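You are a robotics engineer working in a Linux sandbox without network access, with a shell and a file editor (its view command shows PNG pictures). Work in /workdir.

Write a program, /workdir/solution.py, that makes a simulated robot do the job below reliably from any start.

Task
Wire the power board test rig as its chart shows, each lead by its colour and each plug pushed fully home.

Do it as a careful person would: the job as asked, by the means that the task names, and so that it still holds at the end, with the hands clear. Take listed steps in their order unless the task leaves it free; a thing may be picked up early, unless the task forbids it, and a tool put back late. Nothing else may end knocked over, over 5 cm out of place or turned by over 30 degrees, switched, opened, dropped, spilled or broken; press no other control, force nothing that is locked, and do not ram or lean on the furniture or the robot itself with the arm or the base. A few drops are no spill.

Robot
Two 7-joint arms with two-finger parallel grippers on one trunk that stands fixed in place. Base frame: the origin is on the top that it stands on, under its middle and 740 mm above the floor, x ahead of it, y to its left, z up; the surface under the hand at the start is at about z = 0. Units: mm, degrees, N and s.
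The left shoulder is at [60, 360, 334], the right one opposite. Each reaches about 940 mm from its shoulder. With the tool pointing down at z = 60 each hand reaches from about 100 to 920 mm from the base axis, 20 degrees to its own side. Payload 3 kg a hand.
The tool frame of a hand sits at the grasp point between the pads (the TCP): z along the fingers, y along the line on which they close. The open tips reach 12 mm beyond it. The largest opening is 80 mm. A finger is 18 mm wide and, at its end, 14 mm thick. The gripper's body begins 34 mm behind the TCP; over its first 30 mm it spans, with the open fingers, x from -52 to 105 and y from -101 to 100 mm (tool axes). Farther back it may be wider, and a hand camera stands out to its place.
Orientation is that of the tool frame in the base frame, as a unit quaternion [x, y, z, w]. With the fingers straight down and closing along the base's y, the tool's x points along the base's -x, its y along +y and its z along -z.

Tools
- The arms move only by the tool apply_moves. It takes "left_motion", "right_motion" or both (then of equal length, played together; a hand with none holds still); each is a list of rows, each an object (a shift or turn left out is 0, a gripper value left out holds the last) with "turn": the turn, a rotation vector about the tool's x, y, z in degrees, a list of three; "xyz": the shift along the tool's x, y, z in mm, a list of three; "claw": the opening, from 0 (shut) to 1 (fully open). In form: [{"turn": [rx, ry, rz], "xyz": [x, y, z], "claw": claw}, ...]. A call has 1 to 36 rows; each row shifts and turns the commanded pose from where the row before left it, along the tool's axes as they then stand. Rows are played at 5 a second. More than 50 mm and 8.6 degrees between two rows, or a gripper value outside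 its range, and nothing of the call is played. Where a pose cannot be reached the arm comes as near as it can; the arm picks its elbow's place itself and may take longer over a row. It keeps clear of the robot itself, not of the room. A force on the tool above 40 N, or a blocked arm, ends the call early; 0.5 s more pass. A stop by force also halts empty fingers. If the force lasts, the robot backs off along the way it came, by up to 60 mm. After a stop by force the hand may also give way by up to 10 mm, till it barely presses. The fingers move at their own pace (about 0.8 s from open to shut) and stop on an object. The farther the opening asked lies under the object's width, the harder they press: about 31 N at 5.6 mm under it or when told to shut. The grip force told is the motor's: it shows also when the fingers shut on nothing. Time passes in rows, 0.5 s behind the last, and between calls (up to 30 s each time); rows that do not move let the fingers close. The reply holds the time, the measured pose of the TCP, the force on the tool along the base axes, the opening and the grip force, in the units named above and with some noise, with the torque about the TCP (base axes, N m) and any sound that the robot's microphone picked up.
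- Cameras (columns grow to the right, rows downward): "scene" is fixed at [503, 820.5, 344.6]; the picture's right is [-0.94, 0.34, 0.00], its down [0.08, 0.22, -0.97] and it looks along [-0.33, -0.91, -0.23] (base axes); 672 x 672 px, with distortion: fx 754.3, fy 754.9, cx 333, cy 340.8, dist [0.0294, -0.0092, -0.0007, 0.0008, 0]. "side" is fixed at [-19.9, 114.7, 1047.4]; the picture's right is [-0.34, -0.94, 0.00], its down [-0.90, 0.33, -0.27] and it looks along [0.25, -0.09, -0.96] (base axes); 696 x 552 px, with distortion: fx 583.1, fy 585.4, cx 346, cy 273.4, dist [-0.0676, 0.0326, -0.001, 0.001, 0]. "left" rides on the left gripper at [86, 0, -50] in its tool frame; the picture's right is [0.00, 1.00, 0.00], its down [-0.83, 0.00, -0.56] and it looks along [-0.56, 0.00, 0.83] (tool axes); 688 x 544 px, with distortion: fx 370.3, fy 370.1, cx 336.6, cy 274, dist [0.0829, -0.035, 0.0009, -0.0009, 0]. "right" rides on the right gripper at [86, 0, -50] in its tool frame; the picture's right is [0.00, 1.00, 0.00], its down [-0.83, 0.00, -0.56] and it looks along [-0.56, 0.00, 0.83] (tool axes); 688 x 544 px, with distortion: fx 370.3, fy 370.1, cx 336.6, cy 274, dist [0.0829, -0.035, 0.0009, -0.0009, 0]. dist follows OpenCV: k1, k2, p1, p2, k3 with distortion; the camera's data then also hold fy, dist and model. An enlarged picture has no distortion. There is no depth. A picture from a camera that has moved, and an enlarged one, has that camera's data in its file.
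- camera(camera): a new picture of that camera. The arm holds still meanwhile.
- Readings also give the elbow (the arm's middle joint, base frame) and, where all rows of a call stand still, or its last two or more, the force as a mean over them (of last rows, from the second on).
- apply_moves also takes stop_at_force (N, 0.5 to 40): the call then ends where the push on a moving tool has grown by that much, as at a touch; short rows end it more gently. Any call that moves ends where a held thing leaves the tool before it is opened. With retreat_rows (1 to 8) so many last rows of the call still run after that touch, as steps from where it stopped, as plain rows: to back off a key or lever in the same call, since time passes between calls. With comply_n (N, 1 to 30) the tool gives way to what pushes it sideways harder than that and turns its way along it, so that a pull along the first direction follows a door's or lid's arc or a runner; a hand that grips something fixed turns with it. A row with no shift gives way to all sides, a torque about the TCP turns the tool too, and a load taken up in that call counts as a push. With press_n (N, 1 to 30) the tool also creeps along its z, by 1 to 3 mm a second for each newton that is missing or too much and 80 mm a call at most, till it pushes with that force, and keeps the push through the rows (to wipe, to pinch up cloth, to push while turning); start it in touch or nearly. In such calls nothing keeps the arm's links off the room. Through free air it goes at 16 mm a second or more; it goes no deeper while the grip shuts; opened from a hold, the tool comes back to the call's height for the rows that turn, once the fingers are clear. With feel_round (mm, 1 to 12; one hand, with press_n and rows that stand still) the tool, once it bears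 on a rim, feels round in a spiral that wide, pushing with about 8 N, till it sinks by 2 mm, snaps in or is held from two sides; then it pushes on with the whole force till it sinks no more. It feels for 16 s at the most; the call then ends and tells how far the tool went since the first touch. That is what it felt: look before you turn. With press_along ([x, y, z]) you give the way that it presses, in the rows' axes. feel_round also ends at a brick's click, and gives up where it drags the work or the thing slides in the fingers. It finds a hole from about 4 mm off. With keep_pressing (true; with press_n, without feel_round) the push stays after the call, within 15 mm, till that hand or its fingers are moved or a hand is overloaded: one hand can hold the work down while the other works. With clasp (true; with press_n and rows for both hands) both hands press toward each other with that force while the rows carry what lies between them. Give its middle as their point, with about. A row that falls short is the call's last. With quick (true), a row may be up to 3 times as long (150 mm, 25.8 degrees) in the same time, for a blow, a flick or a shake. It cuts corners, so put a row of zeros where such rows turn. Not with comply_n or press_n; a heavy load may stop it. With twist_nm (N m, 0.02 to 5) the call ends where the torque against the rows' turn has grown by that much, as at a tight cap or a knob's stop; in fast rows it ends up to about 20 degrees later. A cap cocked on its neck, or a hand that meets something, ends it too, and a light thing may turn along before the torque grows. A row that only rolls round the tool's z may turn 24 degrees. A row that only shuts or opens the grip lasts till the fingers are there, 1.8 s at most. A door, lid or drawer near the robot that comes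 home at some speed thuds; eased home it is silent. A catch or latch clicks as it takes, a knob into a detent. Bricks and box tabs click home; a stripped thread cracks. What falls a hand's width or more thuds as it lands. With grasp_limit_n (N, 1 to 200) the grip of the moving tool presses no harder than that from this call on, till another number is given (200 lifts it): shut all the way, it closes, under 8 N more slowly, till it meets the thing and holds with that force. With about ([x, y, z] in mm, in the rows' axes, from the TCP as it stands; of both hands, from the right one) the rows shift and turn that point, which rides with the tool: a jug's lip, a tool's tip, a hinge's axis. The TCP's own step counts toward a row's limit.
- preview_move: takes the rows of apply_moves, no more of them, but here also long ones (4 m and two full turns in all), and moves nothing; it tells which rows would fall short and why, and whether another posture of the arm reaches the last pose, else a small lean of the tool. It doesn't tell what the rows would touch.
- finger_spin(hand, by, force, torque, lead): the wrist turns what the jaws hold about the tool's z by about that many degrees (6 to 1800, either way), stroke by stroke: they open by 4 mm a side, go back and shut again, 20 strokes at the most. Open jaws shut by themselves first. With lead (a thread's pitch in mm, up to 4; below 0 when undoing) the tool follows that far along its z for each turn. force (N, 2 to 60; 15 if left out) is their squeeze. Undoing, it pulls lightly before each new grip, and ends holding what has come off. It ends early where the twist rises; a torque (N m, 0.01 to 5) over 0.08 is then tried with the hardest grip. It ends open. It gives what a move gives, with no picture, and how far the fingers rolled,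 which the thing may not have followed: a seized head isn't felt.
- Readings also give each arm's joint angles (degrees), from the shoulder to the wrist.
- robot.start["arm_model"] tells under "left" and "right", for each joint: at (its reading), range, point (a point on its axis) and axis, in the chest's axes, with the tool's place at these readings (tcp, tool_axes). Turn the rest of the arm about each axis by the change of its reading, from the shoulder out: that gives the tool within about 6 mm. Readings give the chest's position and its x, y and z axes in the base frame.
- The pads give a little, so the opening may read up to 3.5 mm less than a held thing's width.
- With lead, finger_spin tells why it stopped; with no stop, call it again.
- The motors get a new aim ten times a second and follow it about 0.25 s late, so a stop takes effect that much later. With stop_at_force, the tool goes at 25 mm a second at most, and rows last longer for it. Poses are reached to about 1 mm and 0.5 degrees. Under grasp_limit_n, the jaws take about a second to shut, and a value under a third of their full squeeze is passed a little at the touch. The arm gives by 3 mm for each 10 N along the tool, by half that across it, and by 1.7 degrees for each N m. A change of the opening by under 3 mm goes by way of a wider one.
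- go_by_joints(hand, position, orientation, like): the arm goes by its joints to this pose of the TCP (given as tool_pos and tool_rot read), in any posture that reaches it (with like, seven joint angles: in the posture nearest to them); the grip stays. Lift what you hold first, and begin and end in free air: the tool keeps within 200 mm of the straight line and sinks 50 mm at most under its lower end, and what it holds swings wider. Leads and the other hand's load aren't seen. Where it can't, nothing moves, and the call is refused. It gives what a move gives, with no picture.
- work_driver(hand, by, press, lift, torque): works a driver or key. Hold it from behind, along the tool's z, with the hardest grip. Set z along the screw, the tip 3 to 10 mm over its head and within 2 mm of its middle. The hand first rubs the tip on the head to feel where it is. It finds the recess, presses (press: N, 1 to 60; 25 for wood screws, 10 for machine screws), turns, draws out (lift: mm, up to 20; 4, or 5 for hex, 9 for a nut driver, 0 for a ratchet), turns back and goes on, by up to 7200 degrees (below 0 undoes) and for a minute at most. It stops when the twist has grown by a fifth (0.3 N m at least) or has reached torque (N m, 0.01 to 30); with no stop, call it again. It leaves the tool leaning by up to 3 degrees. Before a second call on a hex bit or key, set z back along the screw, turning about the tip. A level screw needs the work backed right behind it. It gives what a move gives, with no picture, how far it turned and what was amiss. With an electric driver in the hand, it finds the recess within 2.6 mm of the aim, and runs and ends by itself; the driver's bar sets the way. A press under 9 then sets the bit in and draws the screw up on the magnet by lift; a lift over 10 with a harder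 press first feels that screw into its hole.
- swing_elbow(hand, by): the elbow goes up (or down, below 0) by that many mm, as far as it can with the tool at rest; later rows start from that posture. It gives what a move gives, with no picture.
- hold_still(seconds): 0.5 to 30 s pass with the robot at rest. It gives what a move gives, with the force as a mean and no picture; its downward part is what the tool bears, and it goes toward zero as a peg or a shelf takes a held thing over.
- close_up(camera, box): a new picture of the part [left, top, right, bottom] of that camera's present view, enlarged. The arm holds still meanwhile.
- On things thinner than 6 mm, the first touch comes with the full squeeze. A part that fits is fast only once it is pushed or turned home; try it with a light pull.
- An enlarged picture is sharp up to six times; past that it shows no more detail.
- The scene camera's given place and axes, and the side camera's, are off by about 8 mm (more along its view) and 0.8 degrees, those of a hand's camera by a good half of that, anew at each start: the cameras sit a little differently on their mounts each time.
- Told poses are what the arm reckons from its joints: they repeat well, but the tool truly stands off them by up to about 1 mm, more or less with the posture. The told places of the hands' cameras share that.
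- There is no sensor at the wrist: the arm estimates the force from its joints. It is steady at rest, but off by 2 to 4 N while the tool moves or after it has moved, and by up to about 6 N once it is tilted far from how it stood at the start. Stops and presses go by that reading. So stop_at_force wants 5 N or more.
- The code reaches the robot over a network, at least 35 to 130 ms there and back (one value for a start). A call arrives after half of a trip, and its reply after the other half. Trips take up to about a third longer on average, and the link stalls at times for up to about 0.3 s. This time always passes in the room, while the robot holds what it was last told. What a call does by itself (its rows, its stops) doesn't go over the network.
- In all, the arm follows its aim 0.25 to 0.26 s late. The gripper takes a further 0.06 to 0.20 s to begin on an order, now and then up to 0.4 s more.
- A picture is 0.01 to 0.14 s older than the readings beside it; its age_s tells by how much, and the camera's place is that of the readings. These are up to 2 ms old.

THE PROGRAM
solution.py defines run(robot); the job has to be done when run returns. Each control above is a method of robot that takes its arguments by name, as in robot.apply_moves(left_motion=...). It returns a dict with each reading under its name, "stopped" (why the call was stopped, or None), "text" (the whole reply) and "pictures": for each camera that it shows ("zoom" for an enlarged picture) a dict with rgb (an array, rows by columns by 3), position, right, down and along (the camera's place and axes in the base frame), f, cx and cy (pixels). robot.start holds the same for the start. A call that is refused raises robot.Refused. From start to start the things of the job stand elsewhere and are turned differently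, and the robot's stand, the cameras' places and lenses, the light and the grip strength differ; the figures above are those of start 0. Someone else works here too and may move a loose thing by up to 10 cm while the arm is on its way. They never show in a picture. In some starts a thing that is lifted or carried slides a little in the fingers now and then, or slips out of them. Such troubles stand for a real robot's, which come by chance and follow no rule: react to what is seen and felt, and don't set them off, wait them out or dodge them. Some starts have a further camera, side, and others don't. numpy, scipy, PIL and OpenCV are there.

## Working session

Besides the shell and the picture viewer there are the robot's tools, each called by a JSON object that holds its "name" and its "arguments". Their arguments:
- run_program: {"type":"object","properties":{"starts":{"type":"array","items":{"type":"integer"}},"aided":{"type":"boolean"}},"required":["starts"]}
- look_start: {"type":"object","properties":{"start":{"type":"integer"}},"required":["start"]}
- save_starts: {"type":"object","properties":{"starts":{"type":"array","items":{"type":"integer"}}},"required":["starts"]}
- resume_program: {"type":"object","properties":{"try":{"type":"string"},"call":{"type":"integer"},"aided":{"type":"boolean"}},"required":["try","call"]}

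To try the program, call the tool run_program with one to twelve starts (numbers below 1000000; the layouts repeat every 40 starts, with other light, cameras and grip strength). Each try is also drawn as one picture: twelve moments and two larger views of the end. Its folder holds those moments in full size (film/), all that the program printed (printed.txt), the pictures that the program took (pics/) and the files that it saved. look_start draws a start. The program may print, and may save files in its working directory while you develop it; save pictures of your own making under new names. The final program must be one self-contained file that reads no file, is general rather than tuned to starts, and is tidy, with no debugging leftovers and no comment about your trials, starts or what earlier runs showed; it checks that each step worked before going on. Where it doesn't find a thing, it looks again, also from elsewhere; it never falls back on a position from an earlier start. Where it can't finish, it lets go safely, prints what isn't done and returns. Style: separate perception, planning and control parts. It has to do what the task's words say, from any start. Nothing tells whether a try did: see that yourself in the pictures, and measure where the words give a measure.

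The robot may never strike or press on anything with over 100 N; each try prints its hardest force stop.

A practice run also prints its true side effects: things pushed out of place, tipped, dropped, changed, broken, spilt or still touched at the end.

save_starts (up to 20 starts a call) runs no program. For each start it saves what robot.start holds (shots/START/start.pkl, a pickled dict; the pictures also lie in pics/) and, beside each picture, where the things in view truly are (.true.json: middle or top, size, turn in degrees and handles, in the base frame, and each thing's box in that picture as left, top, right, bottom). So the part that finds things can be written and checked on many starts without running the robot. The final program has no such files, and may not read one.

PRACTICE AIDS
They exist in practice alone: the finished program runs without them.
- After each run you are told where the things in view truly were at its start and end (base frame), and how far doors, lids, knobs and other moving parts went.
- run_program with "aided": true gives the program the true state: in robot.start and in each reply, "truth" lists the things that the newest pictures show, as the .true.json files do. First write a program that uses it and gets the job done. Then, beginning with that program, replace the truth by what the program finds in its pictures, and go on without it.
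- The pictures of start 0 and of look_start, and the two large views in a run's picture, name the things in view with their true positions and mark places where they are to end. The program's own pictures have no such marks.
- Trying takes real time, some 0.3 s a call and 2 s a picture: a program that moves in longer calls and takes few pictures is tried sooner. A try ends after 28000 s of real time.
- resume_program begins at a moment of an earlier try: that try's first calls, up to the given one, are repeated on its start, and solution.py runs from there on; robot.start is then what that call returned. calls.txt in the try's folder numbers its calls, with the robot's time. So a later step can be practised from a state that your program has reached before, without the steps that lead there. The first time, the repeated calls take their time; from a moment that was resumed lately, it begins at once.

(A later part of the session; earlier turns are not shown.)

```bash
cd /workdir && cat src/d_things.py src/e_leads.py
```

```text
# ---- Colours and the chart -----------------------------------------------------------

# The leads' colours, as multiples of a neutral grey in the same light.
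TINTS = {"red": (1.12, 0.34, 0.31), "yellow": (1.33, 1.10, 0.28), "green": (0.39, 0.74, 0.43),
         "blue": (0.34, 0.53, 1.00)}
COLOURS = [*TINTS, "black"]


def chroma(tint):
    level = np.mean(tint, -1, keepdims=True)
    return (tint - level) / (level + 0.1)


def colour_shares(image, neutral, width):
    """How far each pixel has each of COLOURS, from 0 to 1. Black is what is dark and under width pixels wide."""
    tint = cv2.GaussianBlur(image, (0, 0), 0.7) / np.asarray(neutral, np.float32)
    typical = chroma(np.array(list(TINTS.values()), np.float32))
    along = chroma(tint) @ unit(typical).T.astype(np.float32)
    shares = np.clip(along / np.linalg.norm(typical, axis=1) * 1.4 - 0.2, 0, 1) * (along == along.max(-1, keepdims=True))
    level = tint.mean(-1)
    size = 2 * int(width / 2) + 1
    ground = cv2.blur(cv2.morphologyEx(level, cv2.MORPH_CLOSE, np.ones((size, size), np.uint8)), (size, size))
    black = np.clip((0.65 - level / ground) / 0.22, 0, 1) * np.clip(1 - 2 * shares.max(-1), 0, 1)
    return np.dstack([shares, black]).astype(np.float32)


def read_chart(view, sockets):
    """For each colour, the two sockets that the chart joins with it; None if the chart can't be read.

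    The chart draws the sockets in the rig's own order, and a line drops from each of them.
    """
    across, height = np.meshgrid(np.arange(380.0, -380.0, -1) + sockets[:, 1].mean(), np.arange(20.0, 220.0))
    sheet = view.sample(np.stack([sockets[:, 0].mean() + 140 + 0.31 * height, across, height], -1))
    paper = np.percentile(sheet[:80, 280:-280].reshape(-1, 3), 70, axis=0)
    shares = colour_shares(sheet, 0.8 * paper, 16)
    votes = Counter()
    for row in np.where(shares.max(-1) > 0.4, shares.argmax(-1), -1):
        runs = [(colour, len(list(run))) for colour, run in groupby(row) if colour >= 0]
        lines = tuple(colour for colour, width in runs if 3 <= width <= 10)
        if sorted(lines) == sorted(2 * list(range(len(COLOURS)))):
            votes[lines] += 1
    if not votes or max(votes.values()) < 5:
        return None
    lines = np.array(max(votes, key=votes.get))
    return {colour: np.flatnonzero(lines == k).tolist() for k, colour in enumerate(COLOURS)}


# ---- Leads ---------------------------------------------------------------------------

MAP_STEP = 1.25


@dataclass
class Plug:
    """A plug's pose: the middle of its barrel's front face, and the way its pin points."""
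    front: np.ndarray
    direction: np.ndarray

    def point(self, back):
        return self.front - np.asarray(back)[..., None] * self.direction

    def in_frame(self, position, axes):
        return Plug((self.front - position) @ axes, self.direction @ axes)


class Sight:
    """What a view shows of the leads, in the picture and on a level grid.

    solid tells for points how far they are from the things that can hide the table.
    """

    def __init__(self, view, grid, solid):
        self.view, self.grid = view, grid
        coarse = grid[::3, ::3]
        clear = view.shows(coarse) & ~view.behind_fingers(coarse)
        for share in np.array([0, 15, 36, 60, 85, 110, 150, 200, 250, 300]) / (view.position[2] - grid[0, 0, 2]):
            if share < 0.9:
                clear &= solid(coarse + share * (view.position - coarse)) > 1
        self.clear = np.kron(clear, np.ones((3, 3), bool))[:grid.shape[0], :grid.shape[1]]
        neutral = np.median(view.sample(coarse)[clear] if clear.any() else view.image.reshape(-1, 3), 0)
        distance = np.linalg.norm(view.position - grid.mean((0, 1)))
        self.shares = colour_shares(view.image, neutral, 30 * view.focal[0] / min(distance, 1.2 * view.position[2]))
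        self.maps = {colour: self.sample(colour, grid) * self.clear for colour in COLOURS}
        self.darkness = -np.log(view.image.mean(-1) + 5)

    def sample(self, colour, points):
        return self.view.sample(points, np.ascontiguousarray(self.shares[..., COLOURS.index(colour)]))


def patch_means(flat, cells, headings, along, across):
    """For each cell and heading, a map's mean over a patch: a range along the heading, and one on both sides of it."""
    ahead, aside = np.meshgrid(np.arange(along[0], along[1] + 0.1, 2.5), np.arange(across[0], across[1] + 0.1, 1.5))
    offsets = np.concatenate([ahead + 1j * aside, ahead - 1j * aside]).ravel() / MAP_STEP
    offsets = np.exp(1j * np.radians(headings))[..., None] * offsets
    padded = np.pad(flat, 50)
    steps = np.round(offsets.real).astype(int) * padded.shape[1] + np.round(offsets.imag).astype(int)
    return padded.ravel()[((cells + 50) @ (padded.shape[1], 1))[:, None, None] + steps].mean(-1)


def spaced(places, scores, least, spacing):
    """Indices of the places that score over least, the best first and none within spacing of a better one."""
    chosen = []
    for index in np.argsort(-scores)[:np.sum(scores > least)]:
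        if not chosen or np.linalg.norm(places[chosen] - places[index], axis=1).min() > spacing:
            chosen.append(index)
    return chosen


def spot_plugs(sights, colour):
    """Whatever looks like a plug of that colour lying on the sights' grids, the likeliest first."""
    pattern = [((-12.5, 12.5), (1, 4), 1), ((-15, 15), (8.5, 11.5), -1), ((17, 32), (1, 4), -0.8), ((-27, -17), (1, 1), 0.3)]
    headings = np.arange(0, 360, 10)
    places, scores = [], []
    for sight in sights:
        flat = sight.maps[colour]
        cells = np.argwhere(cv2.blur(flat, (7, 7)) > 0.55)[::2]
        places.append(sight.grid[tuple(cells.T)])
        scores.append(sum(weight * patch_means(flat, cells, headings, *patch) for *patch, weight in pattern))
    places, scores = np.concatenate(places), np.concatenate(scores)
    directions = compass(headings[scores.argmax(1)])
    return [Plug(places[k] + BARREL_LENGTH / 2 * directions[k], directions[k])
            for k in spaced(places, scores.max(1), 0.75, 32)]


def outline_contrast(sight, colour, plug, gap):
    """How well the outline of a barrel in that pose lies on an edge of that colour, from 0 to 1."""
    ray = unit(plug.point(BARREL_LENGTH / 2) - sight.view.position)
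    side = unit(np.cross(plug.direction, ray))
    far = np.cross(side, plug.direction) * -np.sign(plug.direction @ ray)
    ahead = unit(plug.direction - ray * (plug.direction @ ray))
    stations = plug.point(np.linspace(2, 25, 12))
    angles = np.radians([-55, -45, -35, 35, 45, 55])[:, None]
    rim = plug.front + PLUG_RADIUS * (np.cos(angles) * far + np.sin(angles) * side)
    edge = np.concatenate([stations + PLUG_RADIUS * side, stations - PLUG_RADIUS * side, rim])
    outward = np.repeat([side, -side, ahead], [len(stations), len(stations), len(rim)], 0)
    points = edge + np.linspace(-gap, gap, 6)[:, None, None] * outward
    shares = sight.sample(colour, points)
    steps = shares[:3] - shares[3:]
    if colour == "black":                       # a shadow passes for black too, but it has no sharp edge
        darkness = sight.view.sample(points, sight.darkness)
        steps = shares[:3].mean(0) * np.tanh(3 * (darkness[:3] - darkness[3:]).mean(0))
    return np.mean(steps)


def fit_plug(sights, colour, guess):
    """The pose near guess that best fits sights from several places, and how well it fits in the first one.

    A plug is taken to lie flat on the table unless it fits clearly better raised or tilted.
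    """
    def posed(change):
        x, y, swing, rise, tilt = np.append(change, (0, 0))[:5]
        direction = compass(bearing(guess.direction) + 3 * swing) * np.cos(tilt / 20) + UP * np.sin(tilt / 20)
        return Plug(middle + (x, y, 0) + rise * towards / towards[2] + direction * BARREL_LENGTH / 2, direction)

    def misfit(change, gap):
        plug = posed(change)
        sunk = max(0.0, PLUG_RADIUS - plug.point([0, BARREL_LENGTH])[:, 2].min())
        return 0.02 * sunk - np.mean([outline_contrast(sight, colour, plug, gap) for sight in sights])

    def refined(change):
        for gap in (4.0, 2.0, 1.0):
            simplex = change + gap / 2 * np.vstack([np.zeros(len(change)), np.eye(len(change))])
            options = {"initial_simplex": simplex, "xatol": 0.05, "fatol": 1e-3}
            change = minimize(misfit, change, (gap,), "Nelder-Mead", options=options).x
        return change

    middle = np.append(guess.point(BARREL_LENGTH / 2)[:2], PLUG_RADIUS)
    towards = sights[0].view.position - middle
    flat = refined(np.zeros(3))
    free = refined(min((np.array([0, 0, 0, rise, 0.0]) for rise in range(0, 50, 4)), key=lambda start: misfit(start, 5.0)))
    plug = posed(free if misfit(free, 1.5) < misfit(flat, 1.5) - 0.12 else flat)
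    return plug, outline_contrast(sights[0], colour, plug, 2.0)


@dataclass
class Rod:
    """A short, straight piece of a lead: a part of its cable, or a barrel."""
    middle: np.ndarray
    heading: float
    radius: float


def barrel_of(plug):
    return Rod(plug.point(14), bearing(plug.direction), PLUG_RADIUS)


def fit_rod(sights, colour, guess):
    """The rod near guess, at any height, on which the sights agree; and how clearly they show it."""
    aside, height, swing = (values.ravel() for values in np.meshgrid(
        np.arange(-18.0, 19), np.arange(guess.radius, 55, 2.5), np.arange(-24, 25, 8)))
    across = compass(guess.heading + 90)
    middles = guess.middle * (1, 1, 0) + aside[:, None] * across + height[:, None] * UP
    line = middles[:, None] + np.linspace(-10, 10, 7)[:, None] * compass(guess.heading + swing)[:, None]

    def share(sight, offset):
        return np.mean([sight.sample(colour, line + side * offset * across) for side in (-1, 1)], (0, 2))

    clearness = np.min([share(sight, guess.radius - 1.2) - share(sight, guess.radius + 2.5) for sight in sights], 0)
    best = np.argmax(clearness - (np.abs(aside) + height) / 400)
    return Rod(middles[best], guess.heading + swing[best], guess.radius), clearness[best]


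class Survey:
    """Where the leads lie, from sights that share a grid."""

    def __init__(self, sights):
        self.grid = sights[0].grid
        nearness = [sight.clear / np.linalg.norm(self.grid - sight.view.position, axis=-1) for sight in sights]
        best = np.argmax(nearness, 0)
        self.maps = {colour: np.choose(best, [sight.maps[colour] for sight in sights]) for colour in COLOURS}
        self.plugs = {colour: spot_plugs(sights, colour) for colour in COLOURS}

    def cells(self, points):
        cells = np.round((points - self.grid[0, 0])[..., :2] / MAP_STEP).astype(int)
        return np.clip(cells, 0, np.array(self.grid.shape[:2]) - 1)

    def hindrance(self, colour, places, headings):
        """How much other leads are in the way of fingers that take hold at places: 0 is not at all, 1 is badly."""
        others = np.max([flat for other, flat in self.maps.items() if other != colour], 0)
        cells, headings = self.cells(np.reshape(places, (-1, 3))), np.reshape(headings, (-1, 1))
        between, under = (patch_means(others, cells, headings, (-10, 10), across)[:, 0] for across in ((0, 8), (9, 22)))
        return (5 * between + 2.5 * under).reshape(np.shape(places)[:-1])

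    def trail(self, colour, plug, bridge):
        """The part of a colour's map that hangs together with a plug, over gaps of up to bridge mm."""
        shown = self.maps[colour] > 0.45
        parts = ndimage.label(ndimage.distance_transform_edt(~shown) <= bridge / 2 / MAP_STEP, np.ones((3, 3)))[0]
        return shown & (parts == parts[tuple(self.cells(plug.point(BARREL_LENGTH / 2)))])

    def lies_on_top(self, colour, plugs):
        """Whether the cable shows unbroken from one plug to the other, so that no lead lies across it."""
        return bool(self.trail(colour, plugs[0], 0)[tuple(self.cells(plugs[1].point(BARREL_LENGTH / 2)))])

    def curl(self, colour, plug, anchor):
        """How far the cable curls round a plug, anticlockwise, from the way it leaves to the anchor that it runs to."""
        middle, leaves = plug.point(BARREL_LENGTH / 2), bearing(-plug.direction)
        offsets = self.grid[self.trail(colour, plug, 16)] - middle
        angles = wrapped(bearing(offsets[np.linalg.norm(offsets, axis=1) > 25]) - leaves)
        curl = wrapped(bearing(anchor - middle) - leaves)
        short_way, long_way = (len(np.unique(angles[side * curl * angles > 30 * abs(curl)] // 15)) for side in (1, -1))
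        return curl - 360 * np.sign(curl) * (abs(curl) > 75 and long_way > short_way + 1)

    def cable_holds(self, colour, shown):
        """The places, in a part of a colour's map, where the cable runs straight and alone."""
        flat, cells, headings = self.maps[colour], np.argwhere(shown), np.arange(0, 180, 10)
        scores = (patch_means(flat, cells, headings, (-10, 10), (0.5, 0.5))
                  - patch_means(flat, cells, headings, (-10, 10), (4.5, 6))
                  - 2 * patch_means(flat, cells, headings, (-10, 10), (7.5, 20)))
        places = self.grid[tuple(cells.T)]
        return [Rod(np.append(places[k, :2], CABLE_RADIUS), headings[scores[k].argmax()], CABLE_RADIUS)
                for k in spaced(places, scores.max(1), 0.45, 18)]


def collar_shows(view, socket):
    """Whether a slanting view shows a socket's bright metal collar, which a plug that is home covers."""
    rim = socket + np.linspace(2.0, 3.6, 5)[:, None, None] * circle_directions(48)
    paleness = view.sample(rim).min(-1).max(0)
    return np.sum(paleness > 0.45 * np.percentile(view.image.max(-1), 90)) >= 10
```

```bash
cd /workdir && cat src/m_control.py src/n_skills.py
```

```text
# ======================================================================================
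# Control
# ======================================================================================

class Setback(Exception):
    """A step did not work out; the job takes stock and tries again."""


class Link:
    """The robot's controls, with its latest readings."""

    def __init__(self, robot):
        self.robot = robot
        self.readings = dict(robot.start)

    def call(self, control, **arguments):
        try:
            reply = getattr(self.robot, control)(**arguments)
        except self.robot.Refused as refusal:
            raise Setback(f"{control} was refused: {refusal}") from refusal
        self.readings.update(reply)
        return reply


class Hand:
    """One arm with its gripper and its camera."""

    def __init__(self, link, room, name):
        self.link, self.room, self.name = link, room, name
        self.arm = room.arms[name]
        self.mount = np.zeros(6)                # how its camera is off
        self.sockets = None                     # the sockets' places, as this arm reckons them
        room.resting[name] = self.reading("joint angles")

    def reading(self, what):
        return np.array(self.link.readings[f"{self.name}_{what}"], float)

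    @property
    def position(self):
        return self.reading("tool_pos")

    @property
    def axes(self):
        return Rotation.from_quat(self.reading("tool_rot")).as_matrix()

    @property
    def key(self):
        axes = self.axes
        heading = bearing(axes[:, 1]) + 90
        return key_at(self.position, heading, np.degrees(np.arctan2(-axes[:, 2] @ compass(heading), -axes[2, 2])))

    @property
    def opening(self):
        return float(self.reading("opening"))

    def call(self, control, **arguments):
        reply = self.link.call(control, **arguments)
        self.room.resting[self.name] = self.reading("joint angles")
        return reply

    def play(self, rows, **options):
        """Plays rows till one is stopped; gives the last reply."""
        for first in range(0, len(rows), 36):
            reply = self.call("apply_moves", **{f"{self.name}_motion": rows[first:first + 36]}, **options)
            if reply["stopped"]:
                break
        return reply

    def key_near(self, other):
        """The hand's key, with its heading written as near to that of another key as can be."""
        key = self.key
        key[3] = other[3] + wrapped(key[3] - other[3])
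        return key

    def rows_along(self, route, length):
        position, axes = self.position, self.axes
        rows = []
        for key in trace([self.key_near(route[0]), *route], length):
            turned = Rotation.from_matrix(axes.T @ attitude(key)).as_rotvec(degrees=True)
            rows.append({"xyz": (axes.T @ (key[:3] - position)).tolist(), "turn": turned.tolist()})
            position, axes = key[:3], attitude(key)
        return rows

    def follow(self, *route, length=30.0, **options):
        """Takes the tool through the keys of a route, and makes sure that it got to the end."""
        reply = self.play(self.rows_along(route, length), **options)
        if reply["stopped"]:
            raise Setback(f"the {self.name} hand was {reply['stopped']}")
        if np.linalg.norm(self.position - route[-1][:3]) > 8:
            raise Setback(f"the {self.name} hand fell short of its aim")

    def has_room(self, *route):
        """Whether there is room for a route that was worked out from a closer look."""
        route = [self.key_near(route[0]), *route]
        return rehearse(self.room, self.arm, self.room.resting[self.name], route, 10.0)[0][0] > 0.1

    def try_to_follow(self, *route, length, force):
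        """Goes along a route till the hand meets that force; tells whether it got to the end."""
        return not self.play(self.rows_along(route, length), stop_at_force=force)["stopped"]

    def nudge(self, change, force):
        """Changes the hand's key as far as there is room; tells whether it did so without meeting that force."""
        steps = roomy_steps(self.room, self.arm, self.key, np.array(change, float))
        return len(steps) < 2 or self.try_to_follow(steps[-1], length=12, force=force)

    def travel(self, goal):
        """Takes the empty hand to a posture through free air."""
        way = find_way(self.room, self.arm, goal)
        if way is None:
            raise Setback(f"the {self.name} arm finds no way")
        for stop in way:
            start = self.room.resting[self.name]
            count = int(np.ceil(np.abs(stop - start).max() / 70))
            for q in np.linspace(start, stop, count + 1)[1:]:
                at, tool = self.arm.frames(q)[:2]
                reply = self.call("go_by_joints", hand=self.name, position=at[0].tolist(), like=q.tolist(),
                                  orientation=Rotation.from_matrix(tool[0]).as_quat().tolist())
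                if reply["stopped"]:
                    raise Setback(f"the {self.name} hand was {reply['stopped']}")

    def travel_to(self, key):
        postures, _ = safe_postures(self.room, self.arm, key)
        if not len(postures):
            raise Setback(f"the {self.name} arm has no safe posture at {key.round()}")
        self.travel(postures[0])

    def open_to(self, width):
        self.play([{"claw": width / 80}])

    def grip(self, force):
        self.play([{"claw": 0.0}, {}], grasp_limit_n=force)

    def look(self):
        return View(self.link.call("camera", camera=self.name)["pictures"][self.name], self.mount)

    def look_enlarged(self, pixel):
        box = np.round([*(pixel - (60, 48)), *(pixel + (60, 48))]).astype(int).tolist()
        return View(self.link.call("close_up", camera=self.name, box=box)["pictures"]["zoom"], self.mount)


# ---- Taking hold and letting go ------------------------------------------------------

NARROW = 17.0                                   # the opening with which the fingers go down among the leads
FULL_GRIP, PIVOT_GRIP = 200.0, 10.0             # N
TUG, SNAG = 9.0, 18.0                           # N: a cable drawn taut; more than it takes to brush one aside
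CLEAR_Z = 340.0                                 # a cable that hangs on the hand is taut by this height

# Changes of the hand's key that shed a cable. All cables end in the row of sockets, ahead of the robot.
SINK, EASE = (0, 0, -200, 0, 0), (0, 0, -30, 0, 0)
DUCK, GO_BACK = [SINK, (-85, 0, 0, 0, 0), SINK, (-45, 0, 0, 0, 0)], [EASE, (70, 0, 0, 0, 0)]
WAYS_OUT = [DUCK, GO_BACK, GO_BACK, [EASE, (0, 0, 0, 70, 0)], [EASE, (0, 0, 0, -140, 0)], [EASE, (0, 0, 0, 70, -35)],
            [EASE, (0, 0, 0, 0, 70)], [EASE, (0, 70, 0, 0, -35)], [EASE, (0, -140, 0, 0, 0)], DUCK, GO_BACK, GO_BACK]


def look_closely(hand, plan, place):
    """Goes through the plan's two lookouts; gives what they show round a place, the nearer sight first."""
    grid = level_grid(place[0] + np.array([-70, 70]), place[1] + np.array([-70, 70]), place[2], MAP_STEP)
    hand.open_to(NARROW)
    hand.travel(plan.posture)
    first = hand.look()
    hand.follow(plan.approach[1])
    hand.follow(plan.approach[2], length=15, stop_at_force=SNAG)
    return [Sight(view, grid, hand.room.solid_distance) for view in (hand.look(), first)]


def roomy_grasp(hand, grasps, shifts=()):
    """The first of some grasps that the hand has room for, and for the shifts that are to follow."""
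    for grasp in grasps:
        if hand.has_room(shifted(grasp, 60 * UP), grasp, *(shifted(grasp, shift) for shift in shifts)):
            return grasp
    raise Setback(f"the {hand.name} hand has too little room there")


def come_down(hand, key, force):
    """Lowers the fingers to a key; gives how far above it they met something."""
    hand.follow(shifted(key, 60 * UP), shifted(key, 18 * UP), length=8, stop_at_force=14)
    hand.try_to_follow(key, length=3, force=force)
    return hand.position[2] - key[2]


def holds(hand, widths=BARREL_WIDTHS):
    return widths[0] < hand.opening < widths[1]


def make_sure_of_hold(hand, widths=BARREL_WIDTHS):
    if not holds(hand, widths):
        raise Setback(f"the fingers stand {hand.opening:.1f} mm apart, which is not what they should hold")


def take_hold(hand, grasp, widths):
    """Goes down to a grasp and shuts the fingers on something whose width lies in a range."""
    if come_down(hand, grasp, 14) > 5:
        raise Setback("the fingers came down on something")
    hand.grip(FULL_GRIP)
    make_sure_of_hold(hand, widths)


def withdraw(hand):
    """Lets go, and rises clear of the cables. Where one lies across the hand, it tries one way out after another."""
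    def rise(force):
        return hand.nudge((0, 0, max(0.0, CLEAR_Z - hand.position[2]), 0, 0), force)

    hand.open_to(NARROW + 3)
    for way_out in WAYS_OUT:
        if rise(TUG):
            return
        for change in way_out:
            hand.nudge(change, TUG)
    if not rise(TUG) and not rise(35):
        raise Setback(f"the {hand.name} hand is caught")


# ---- Moving a plug on the table ------------------------------------------------------

def find_hold(hand, errand):
    sights = look_closely(hand, errand.plan, errand.hold.middle)
    hold, clearness = fit_rod(sights, errand.colour, errand.hold)
    if clearness < 0.35:
        raise Setback(f"the {errand.colour} lead is not where it was seen")
    return hold


def drag(hand, errand):
    hold, plan = find_hold(hand, errand), errand.plan
    shift = (plan.onward[-1] - plan.grasp)[:3] * (1, 1, 0)
    headings = plan.grasp[3] + (hold.heading - errand.hold.heading) * np.array([1, 0])
    grasp = roomy_grasp(hand, [rod_grasp(hold, heading, plan.grasp[4]) for heading in headings], drag_shifts(shift))
    if abs(np.sin(np.radians(grasp[3] - hold.heading))) > 0.2:
        hand.open_to(26 + 2 * hold.radius)
    take_hold(hand, grasp, BARREL_WIDTHS if hold.radius == PLUG_RADIUS else CABLE_WIDTHS)
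    hand.follow(*stroke_keys("drag", hand.key, shift), length=10, stop_at_force=12)


def rake(hand, errand):
    shift = (errand.plan.onward[-1] - errand.plan.grasp)[:3]
    grasp = roomy_grasp(hand, [rake_key(hand.room, find_hold(hand, errand), errand.plan.grasp[4])], [shift])
    hand.open_to(6)
    if come_down(hand, grasp, 6) > 13:
        raise Setback("the fingers came down on something")
    lower = (grasp[2] - hand.position[2]).clip(-2, 0) * UP
    hand.follow(shifted(hand.key, shift + lower), length=5, stop_at_force=SNAG)
    hand.follow(shifted(hand.key, 25 * UP))


# ---- Plugging in ---------------------------------------------------------------------

def pick_up(hand, errand):
    """Takes the errand's plug off the table; gives it as it is held."""
    sights = look_closely(hand, errand.plan, errand.plug.front)
    near = [plug for plug in spot_plugs(sights[:1], errand.colour)
            if np.linalg.norm(plug.front - errand.plug.front) < 22 and plug.direction @ errand.plug.direction > 0.8]
    plug, quality = fit_plug(sights, errand.colour, (near + [errand.plug])[0])
    if quality < 0.45:
        raise Setback(f"the {errand.colour} plug is not where it was seen")
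    lean, rise = errand.plan.grasp[4], np.degrees(np.arcsin(plug.direction[2]))
    grasps = [plug_grasp(plug, lean) for lean in (lean + max(rise, 0), lean, *GRASP_LEANS)]
    take_hold(hand, roomy_grasp(hand, grasps, [LIFT]), BARREL_WIDTHS)
    held = plug.in_frame(hand.position, hand.axes)
    return Plug(held.front * (1, 0, 1), unit(held.direction * (1, 0, 1)))


def carry(hand, held, socket, tether, passed):
    """Takes the held plug from the table to the wall before a socket, and notes the keys that it has passed."""
    lifted, onward = shifted(hand.key, LIFT), plugging_keys(held, socket)
    hand.follow(lifted, length=10, stop_at_force=SNAG)
    passed.append(lifted)
    way = best_carry(hand.room, hand.arm, hand.room.resting[hand.name][None], lifted, onward, tether)
    if not way:
        raise Setback("there is no way to the socket from here")
    for key in way[1][1:]:
        make_sure_of_hold(hand)
        hand.follow(key, length=10, stop_at_force=SNAG)
        passed.append(key)
    hand.follow(passed[-1] + onward[1] - onward[0], length=10, stop_at_force=SNAG)
    make_sure_of_hold(hand)


def touch_wall(hand, held, wall):
    """Moves the pin up to the wall; gives the plug as that shows it to be held."""
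    hinge, reach = hinge_of(held)
    direction = hand.axes @ held.direction

    def slid():
        return (wall[0] - (hand.position + hand.axes @ hinge)[0]) / direction[0] - reach - 1.5

    for _ in range(4):
        if slid() < -12:
            break
        if not hand.try_to_follow(shifted(hand.key, (slid() + 13) * X_AXIS), length=1.5, force=5) and slid() < 8:
            return Plug(held.front + slid() * held.direction, held.direction)
    raise Setback("the pin did not meet the instrument's front")


def stand_upright(hand, held, wall):
    """Rolls the held plug upright against the wall; gives it as then held."""
    held = touch_wall(hand, held, wall)
    keys, upright = pivot_keys(held, wall, hand.key[3], 12)
    hand.grip(PIVOT_GRIP)
    hand.follow(*keys, length=2.5)
    hand.grip(FULL_GRIP)
    make_sure_of_hold(hand)
    return upright


def snapped(reply):
    return "snap" in str(reply.get("heard"))


def find_hole(hand, held, socket):
    """Takes the upright plug from the wall to the socket and feels it in; tells whether it snapped home."""
    seated = seated_key(held, socket, hand.key[3])
    hand.follow(*socket_route(hand.key, seated), shifted(seated, (PIN_LENGTH + 3) * UP), length=6, stop_at_force=SNAG)
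    make_sure_of_hold(hand)
    reply = hand.play([{}] * 3, press_n=20, feel_round=6, press_along=(hand.axes.T @ -UP).tolist())
    if not snapped(reply) and not -11 < hand.position[2] - seated[2] < PIN_LENGTH - 5:
        raise Setback("the pin did not find the hole")
    return snapped(reply)


def push_home(hand, socket):
    """Takes a new, square hold of a plug that stands in its socket and pushes it down; tells whether it snapped."""
    grasp = standing_grasp(socket, hand.key[3])
    hand.open_to(NARROW)
    hand.try_to_follow(grasp, length=4, force=SNAG)
    hand.grip(FULL_GRIP)
    if hand.opening < BARREL_WIDTHS[0]:
        return False
    hand.try_to_follow(shifted(grasp, -16 * UP), length=1.5, force=24)
    hand.open_to(NARROW + 3)
    hand.nudge((20, 0, 0, 0, 0), TUG)           # behind the plug, so that its cable is not lifted by a pad
    return True


def put_back(hand, passed):
    """Takes a held plug back through the keys that it came by, and sets it down."""
    if hand.position[0] > hand.room.front_x - 45:
        raised = shifted(hand.key, max(0.0, 105 - hand.position[2]) * UP - 4 * X_AXIS)
        hand.try_to_follow(raised, length=10, force=SNAG)
    for key in passed[:0:-1]:
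        if not hand.try_to_follow(key, length=15, force=SNAG):
            break
    hand.try_to_follow(shifted(hand.key, (passed[0][2] + 4 - hand.position[2]) * UP), length=4, force=6)


def plug_in(hand, errand):
    """Leaves the errand's plug standing in its socket; tells whether it was heard to snap home."""
    socket = hand.sockets[errand.socket]
    held = pick_up(hand, errand)
    passed = [hand.key]
    try:
        carry(hand, held, socket, errand.tether, passed)
        held = stand_upright(hand, held, socket - WALL_TO_SOCKET * X_AXIS)
        home = find_hole(hand, held, socket)
    except Setback:
        if holds(hand, (CABLE_WIDTHS[0], NARROW)):
            put_back(hand, passed)
        raise
    return push_home(hand, socket) or home


def revisit(hand, posture, approach):
    """Brings the open fingers round a plug that stands in a socket, from the front."""
    hand.open_to(NARROW + 3)
    hand.travel(posture)
    hand.follow(*approach[1:], length=8, stop_at_force=SNAG)


def push_again(hand, socket):
    """Pushes down the plug in a socket; tells whether there is one."""
    approach = revisit_keys(socket)
    arrivals = arrivals_for(hand.room, hand.arm, approach)[0]
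    if not len(arrivals):
        raise Setback(f"the {hand.name} hand cannot get at that socket")
    revisit(hand, arrivals[0], approach)
    return push_home(hand, socket) or hand.opening > BARREL_WIDTHS[0]


def unplug(hand, plan):
    revisit(hand, plan.posture, plan.approach)
    hand.grip(FULL_GRIP)
    make_sure_of_hold(hand, (BARREL_WIDTHS[0], NARROW))
    hand.follow(plan.onward[0], length=4)
    hand.try_to_follow(*plan.onward[1:-1], length=10, force=SNAG)
    hand.try_to_follow(shifted(hand.key, (plan.onward[-1][2] - hand.position[2]) * UP), length=5, force=6)
```

```bash
cd /workdir && cat src/p_job.py src/k_choice.py
```

```text
# ======================================================================================
# The job
# ======================================================================================

MOST_ROUNDS = 60
RIG_VIEWS = [(135, -20, 380), (180, -40, 410), (225, -20, 380), (180, -15, 450),        # heading, lean, distance
             (150, -30, 450), (210, -30, 450), (180, -28, 330), (165, -8, 400), (195, -8, 400)]
TABLE_VIEWS = [(150, 180, -35), (-180, 180, -35)]                                       # y, heading, lean
FURTHER_VIEWS = [(0, 180, -48), (280, 200, -30), (-300, 160, -30), (100, 100, -20), (-100, 260, -20)]


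def attempt(step, *arguments):
    """Gives what a step gives, or None after a setback."""
    try:
        return step(*arguments)
    except Setback as setback:
        print(f"Setback: {setback}.")
        return None


class Job:
    def __init__(self, robot):
        self.link = Link(robot)
        self.room = Room({name: Arm(name, robot.start) for name in HANDS})
        self.hands = {name: Hand(self.link, self.room, name) for name in HANDS}
        self.progress = None

    # ---- Looking ----

    def park(self, hand):
        withdraw(hand)
        hand.travel_to(key_at([490, 330 * HANDS[hand.name], 540], 180, 0))

    @staticmethod
    def look_from(hand, key):
        hand.travel_to(key)
        return hand.look()

    def find_rig(self, hand):
        """The middle of the row of sockets."""
        for y, lean in ((0, -15), (80, -25), (-80, -25), (0, -35)):
            view = attempt(self.look_from, hand, viewpoint(np.array([330, y, PANEL_Z]), 180, lean, 450))
            rings = find_rings(view) if view else []
            if len(rings) == SOCKET_COUNT:
                self.room.place_rig(rings)
                return rings.mean(0)
        raise Setback("the row of sockets is not to be seen")

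    def measure_rig(self, hand, middle):
        """Finds the sockets, and how the hand's camera is off, from as many views as it takes."""
        views = []
        for slant in RIG_VIEWS:
            views += filter(None, [attempt(self.look_from, hand, viewpoint(middle, *slant))])
            found = len(views) >= 4 and calibrate(views)
            if found:
                hand.mount, hand.sockets = found
                return
        raise Setback("the sockets cannot be measured")

    def read_wiring(self, hand):
        for offset in ((50, 0, 338), (20, 0, 310), (70, 60, 370), (70, -60, 370)):
            view = attempt(self.look_from, hand, key_at(hand.sockets.mean(0) + offset, 180, 0))
            wiring = view and read_chart(view, hand.sockets)
            if wiring:
                return wiring
        raise Setback("the chart cannot be read")

    def get_ready(self):
        left, right = self.hands["left"], self.hands["right"]
        for hand in (left, right):
            raised = shifted(hand.key, max(0, 400 - hand.position[2]) * UP)
            hand.follow(raised, key_at([470, raised[1], 480], *raised[3:]), length=48)
        right.travel_to(key_at([490, -330, 540], 180, 0))
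        middle = self.find_rig(left)
        self.measure_rig(left, middle)
        self.park(left)
        self.measure_rig(right, middle)
        self.progress = Progress((left.sockets + right.sockets) / 2, self.read_wiring(right))
        self.room.place_rig(self.progress.sockets)

    def look_over_table(self, hand, viewings):
        grid = level_grid((-70, self.room.front_x - 2), (-470, 450), PLUG_RADIUS, MAP_STEP)
        views = [attempt(self.look_from, hand, viewpoint(np.array([self.room.front_x - 90, y, 0]), heading, lean, 380))
                 for y, heading, lean in sorted(viewings, key=lambda viewing: viewing[0] * HANDS[hand.name])]
        self.park(hand)
        return [Sight(view, grid, self.room.solid_distance) for view in views if view]

    def choose(self, hand):
        """Surveys the table with a hand's camera, from more places if need be; gives the next errand."""
        withdraw(hand)
        sights, errand = [], None
        for viewings in (TABLE_VIEWS, FURTHER_VIEWS):
            sights += self.look_over_table(hand, viewings)
            errand = sights and Chooser(self.room, self.progress, Survey(sights)).next_errand()
            if errand and errand.merit > FAIR_MERIT:
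                break
        if not errand:
            raise Setback("no loose plug can be got at")
        return errand

    def looks_home(self, hand, k):
        socket = hand.sockets[k]
        withdraw(hand)
        for lean in (10, 3, -4):
            key = viewpoint(np.array([socket[0], socket[1].clip(-150, 150), socket[2]]), 180, lean, 350)
            view = attempt(self.look_from, hand, key)
            if view:
                return not collar_shows(hand.look_enlarged(view.project(socket)), socket)
        raise Setback("the socket cannot be looked at")

    # ---- Doing ----

    def set_seated(self, sockets):
        self.progress.seated = set(sockets)
        self.room.plugged = [self.progress.sockets[k] for k in sockets]

    def check(self, k):
        """Makes sure that the plug in a socket is home, pushing again if need be; frees the socket if it is empty."""
        hand = self.hands["right" if self.progress.sockets[k][1] > 0 else "left"]
        self.park(self.hands[other_hand(hand.name)])
        for _ in range(3):
            if self.looks_home(hand, k):
                self.progress.checked.add(k)
                return
            if attempt(push_again, hand, hand.sockets[k]) is False:
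                self.set_seated(self.progress.seated - {k})
                return

    def carry_out(self, errand):
        hand = self.hands[errand.plan.hand]
        self.progress.note(errand)
        if errand.kind == "plug":
            snapped_home = plug_in(hand, errand)
            self.set_seated(self.progress.seated | {errand.socket})
            if not snapped_home:
                self.check(errand.socket)
        elif errand.kind == "unplug":
            attempt(unplug, hand, errand.plan)
            self.check(errand.socket)
        elif errand.kind == "rake":
            rake(hand, errand)
        else:
            drag(hand, errand)

    def next_round(self):
        """Does one errand; with all plugs in, looks at each of them instead."""
        self.progress.checked.clear()
        if len(self.progress.seated) == SOCKET_COUNT:
            for k in range(SOCKET_COUNT):
                self.check(k)
        else:
            hand = min(self.hands.values(), key=lambda hand: hand.position[2])
            self.park(self.hands[other_hand(hand.name)])
            self.carry_out(self.choose(hand))

    def work(self):
        for _ in range(MOST_ROUNDS):
            attempt(self.next_round)
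            if len(self.progress.checked) == SOCKET_COUNT:
                return

    def finish(self):
        for hand in sorted(self.hands.values(), key=lambda hand: hand.position[2]):
            attempt(self.park, hand)
        print(self.progress.report() if self.progress else "Not done: no lead is plugged in.")


def run(robot):
    job = Job(robot)
    attempt(job.get_ready)
    if job.progress:
        job.work()
    job.finish()


# ---- What to do next -----------------------------------------------------------------

FAIR_MERIT = 0.3                                # an errand under this waits while there is a better one


@dataclass
class Errand:
    kind: str                                   # "plug", "drag", "rake", "fetch" or "unplug"
    colour: str
    plug: Plug                                  # the plug that it is for
    plan: Plan
    merit: float
    socket: int = None
    tether: Tether = None
    hold: Rod = None


class Progress:
    """What the job knows of the rig, what is done and what has been tried."""

    def __init__(self, sockets, wiring):
        self.sockets, self.wiring = sockets, wiring
        self.seated = set()                             # the sockets that hold their plug
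        self.checked = set()                            # those of them seen to be home since the last errand
        self.lengths = dict.fromkeys(COLOURS, 0.0)      # the greatest span that each lead has shown
        self.tried = []                                 # kind, colour, hand and place of the errands so far

    def free(self, colour):
        return [k for k in self.wiring[colour] if k not in self.seated]

    def taken(self, colour):
        return [k for k in self.wiring[colour] if k in self.seated]

    def note(self, errand):
        place = errand.hold.middle if errand.hold else errand.plug.point(GRASP_BACK)
        self.tried.append((errand.kind, errand.colour, errand.plan.hand, place))

    def tries(self, kind, colour, place, hand=None):
        """How often much the same has been tried before."""
        return sum((kind, colour) == past[:2] and hand in (None, past[2]) and np.linalg.norm((place - past[3])[:2]) < 14
                   for past in self.tried)

    def count(self, kind, colour):
        return sum((kind, colour) == past[:2] for past in self.tried)

    def tether(self, colour):
        """What holds back the loose plug of a lead whose other plug is home."""
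        home = self.taken(colour)
        if not home:
            return Tether(np.zeros(3))
        span = np.linalg.norm(np.subtract(*self.sockets[self.wiring[colour]]))
        return Tether(self.sockets[home[0]] + 40 * UP, max(self.lengths[colour] - 95, span + 70))

    def report(self):
        lacking = [f"the {colour} plug of socket {k + 1} from the left is {'not seen to be home' if k in self.seated else 'not in'}"
                   for colour in COLOURS for k in self.wiring[colour] if k not in self.checked]
        return f"Not done: {'; '.join(lacking)}." if lacking else "The rig is wired as its chart shows."


class Chooser:
    """Picks the next errand from a survey."""

    def __init__(self, room, progress, survey):
        self.room, self.progress, self.survey = room, progress, survey
        self.loose = {colour: sorted(survey.plugs[colour][:len(progress.free(colour))], key=lambda plug: -plug.front[1])
                      for colour in COLOURS if progress.free(colour)}
        for colour, plugs in self.loose.items():
            if len(plugs) == 2:
                span = np.linalg.norm(plugs[0].front - plugs[1].front)
                progress.lengths[colour] = max(progress.lengths[colour], span)

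    def all_in_view(self, colour):
        return len(self.loose[colour]) == len(self.progress.free(colour))

    def urgency(self, colour):
        """A lead that is begun comes first; then those that lie on top, and of them the one nearest the instruments."""
        plugs = self.loose[colour]
        if not self.all_in_view(colour):
            return -1.0
        if len(plugs) == 1:
            return 3.0
        return self.survey.lies_on_top(colour, plugs) + np.mean([plug.front[0] for plug in plugs]) / 300

    def arms_for(self, kind, colour, place):
        """The arms that have failed least at this."""
        tries = {name: self.progress.tries(kind, colour, place, name) for name in HANDS}
        return [self.room.arms[name] for name in HANDS if tries[name] == min(tries.values())]

    def plugging(self, colour):
        """The best way to plug in one of a lead's loose plugs, or None."""
        plugs, free, errands = self.loose[colour], self.progress.free(colour), []
        for n, plug in enumerate(plugs):
            place = plug.point(GRASP_BACK)
            for m, k in enumerate(free):
                socket, tether = self.progress.sockets[k], self.progress.tether(colour)
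                merit = (1 - self.survey.hindrance(colour, place, bearing(plug.direction))
                         - 0.45 * self.progress.tries("plug", colour, place))
                if not self.all_in_view(colour):
                    merit -= 0.9
                if len(plugs) == 2:
                    tether = Tether(plugs[1 - n].front)
                    path = [*np.linspace(place, socket - 75 * X_AXIS, 8), socket]
                    other = towed(plugs[1 - n], self.progress.lengths[colour] - 95, path)
                    merit += 0.8 * (comfort(self.room, other) - 1) - 0.3 * (n != m)
                tether.curl = self.survey.curl(colour, plug, tether.anchor)
                errands.append(Errand("plug", colour, plug, None, merit - np.linalg.norm(socket - place) / 3000, k, tether))
        for errand in sorted(errands, key=lambda errand: -errand.merit):
            errand.plan = plan_plugging(self.room, errand.plug, self.progress.sockets[errand.socket], errand.tether,
                                        self.arms_for("plug", colour, errand.plug.point(GRASP_BACK)))
            if errand.plan:
                return errand
        return None

    def holds(self, colour, plug, shown):
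        """Places on the cable to drag a plug by. Near a socket the cable rises from the table."""
        taken = self.progress.sockets[self.progress.taken(colour)]
        return [hold for hold in self.survey.cable_holds(colour, shown)
                if 45 < np.linalg.norm(hold.middle - plug.front) < 240
                and np.all(np.linalg.norm(taken - hold.middle, axis=1) > 140)]

    def shifting(self, colour, plug):
        """The best way to bring a plug out into the open, or None."""
        holds = [barrel_of(plug), *self.holds(colour, plug, self.survey.trail(colour, plug, 16))]
        strokes = [*drags(self.room, self.survey, colour, plug, holds, self.progress.tether(colour)),
                   *rakes(self.room, self.survey, colour, plug)]
        return self.best_stroke(colour, plug, strokes)

    def fetching(self, colour):
        """The best way to drag out a plug that is not in view and may lie on an instrument, or None."""
        shown = self.survey.maps[colour] > 0.45
        if not shown.any():
            return None
        socket = min(self.progress.sockets[self.progress.free(colour)],
                     key=lambda socket: np.linalg.norm(self.survey.grid[shown] - socket, axis=1).min())
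        plug = Plug(np.append(socket[:2] + (20, 0), PLUG_RADIUS), X_AXIS)
        strokes = drags(self.room, self.survey, colour, plug, self.holds(colour, plug, shown), self.progress.tether(colour))
        errand = self.best_stroke(colour, plug, list(strokes))
        return errand and replace(errand, kind="fetch", merit=0.2 - 0.25 * self.progress.count("fetch", colour))

    def unplugging(self, colour):
        """The last resort for a lead that is begun: to take it out and lay it on the table afresh; or None."""
        for k in self.progress.taken(colour):
            socket, other = self.progress.sockets[[k, self.progress.free(colour)[0]]]
            plan = plan_unplugging(self.room, socket, other, self.arms_for("unplug", colour, socket))
            merit = -0.1 - 0.25 * self.progress.count("unplug", colour)
            return plan and Errand("unplug", colour, Plug(socket, -UP), plan, merit, k)
        return None

    def best_stroke(self, colour, plug, strokes):
        for stroke in strokes:
            stroke.merits = stroke.merits - 0.4 * self.progress.tries(stroke.kind, colour, stroke.hold.middle)
        best = None
        for stroke in sorted(strokes, key=lambda stroke: -stroke.merits.max())[:80]:
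            if best and best.merit > stroke.merits.max() - 0.1:
                break
            plan = plan_stroke(self.room, stroke, self.arms_for(stroke.kind, colour, stroke.hold.middle))
            if plan and (not best or plan.merit > best.merit):
                best = Errand(stroke.kind, colour, plug, plan, plan.merit, hold=stroke.hold)
        return best

    def ease(self, colour, plug):
        """How readily a plug can be taken where it lies: 1 at best."""
        place = plug.point(GRASP_BACK)
        return (comfort(self.room, plug) - self.survey.hindrance(colour, place, bearing(plug.direction))
                - 0.45 * self.progress.tries("plug", colour, place))

    def errand_for(self, colour):
        """The next step for a lead: to plug it in if that looks well, else to shift its worse placed plug."""
        plugging = self.plugging(colour)
        if plugging and (plugging.merit > 0.55 or not self.all_in_view(colour)):
            return plugging
        for plug in sorted(self.loose[colour], key=lambda plug: self.ease(colour, plug)):
            shifting = (not plugging or self.ease(colour, plug) < 0.5) and self.shifting(colour, plug)
            if shifting and (not plugging or shifting.merit > plugging.merit):
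                return shifting
        return plugging

    def next_errand(self):
        errands = []
        for colour in sorted(self.loose, key=self.urgency, reverse=True):
            errand = self.errand_for(colour)
            if errand and errand.merit > FAIR_MERIT:
                return errand
            errands.append(errand)
        errands += [self.fetching(colour) for colour in self.loose if not self.all_in_view(colour)]
        errands += [self.unplugging(colour) for colour in self.loose]
        return max(filter(None, errands), key=lambda errand: errand.merit, default=None)
```

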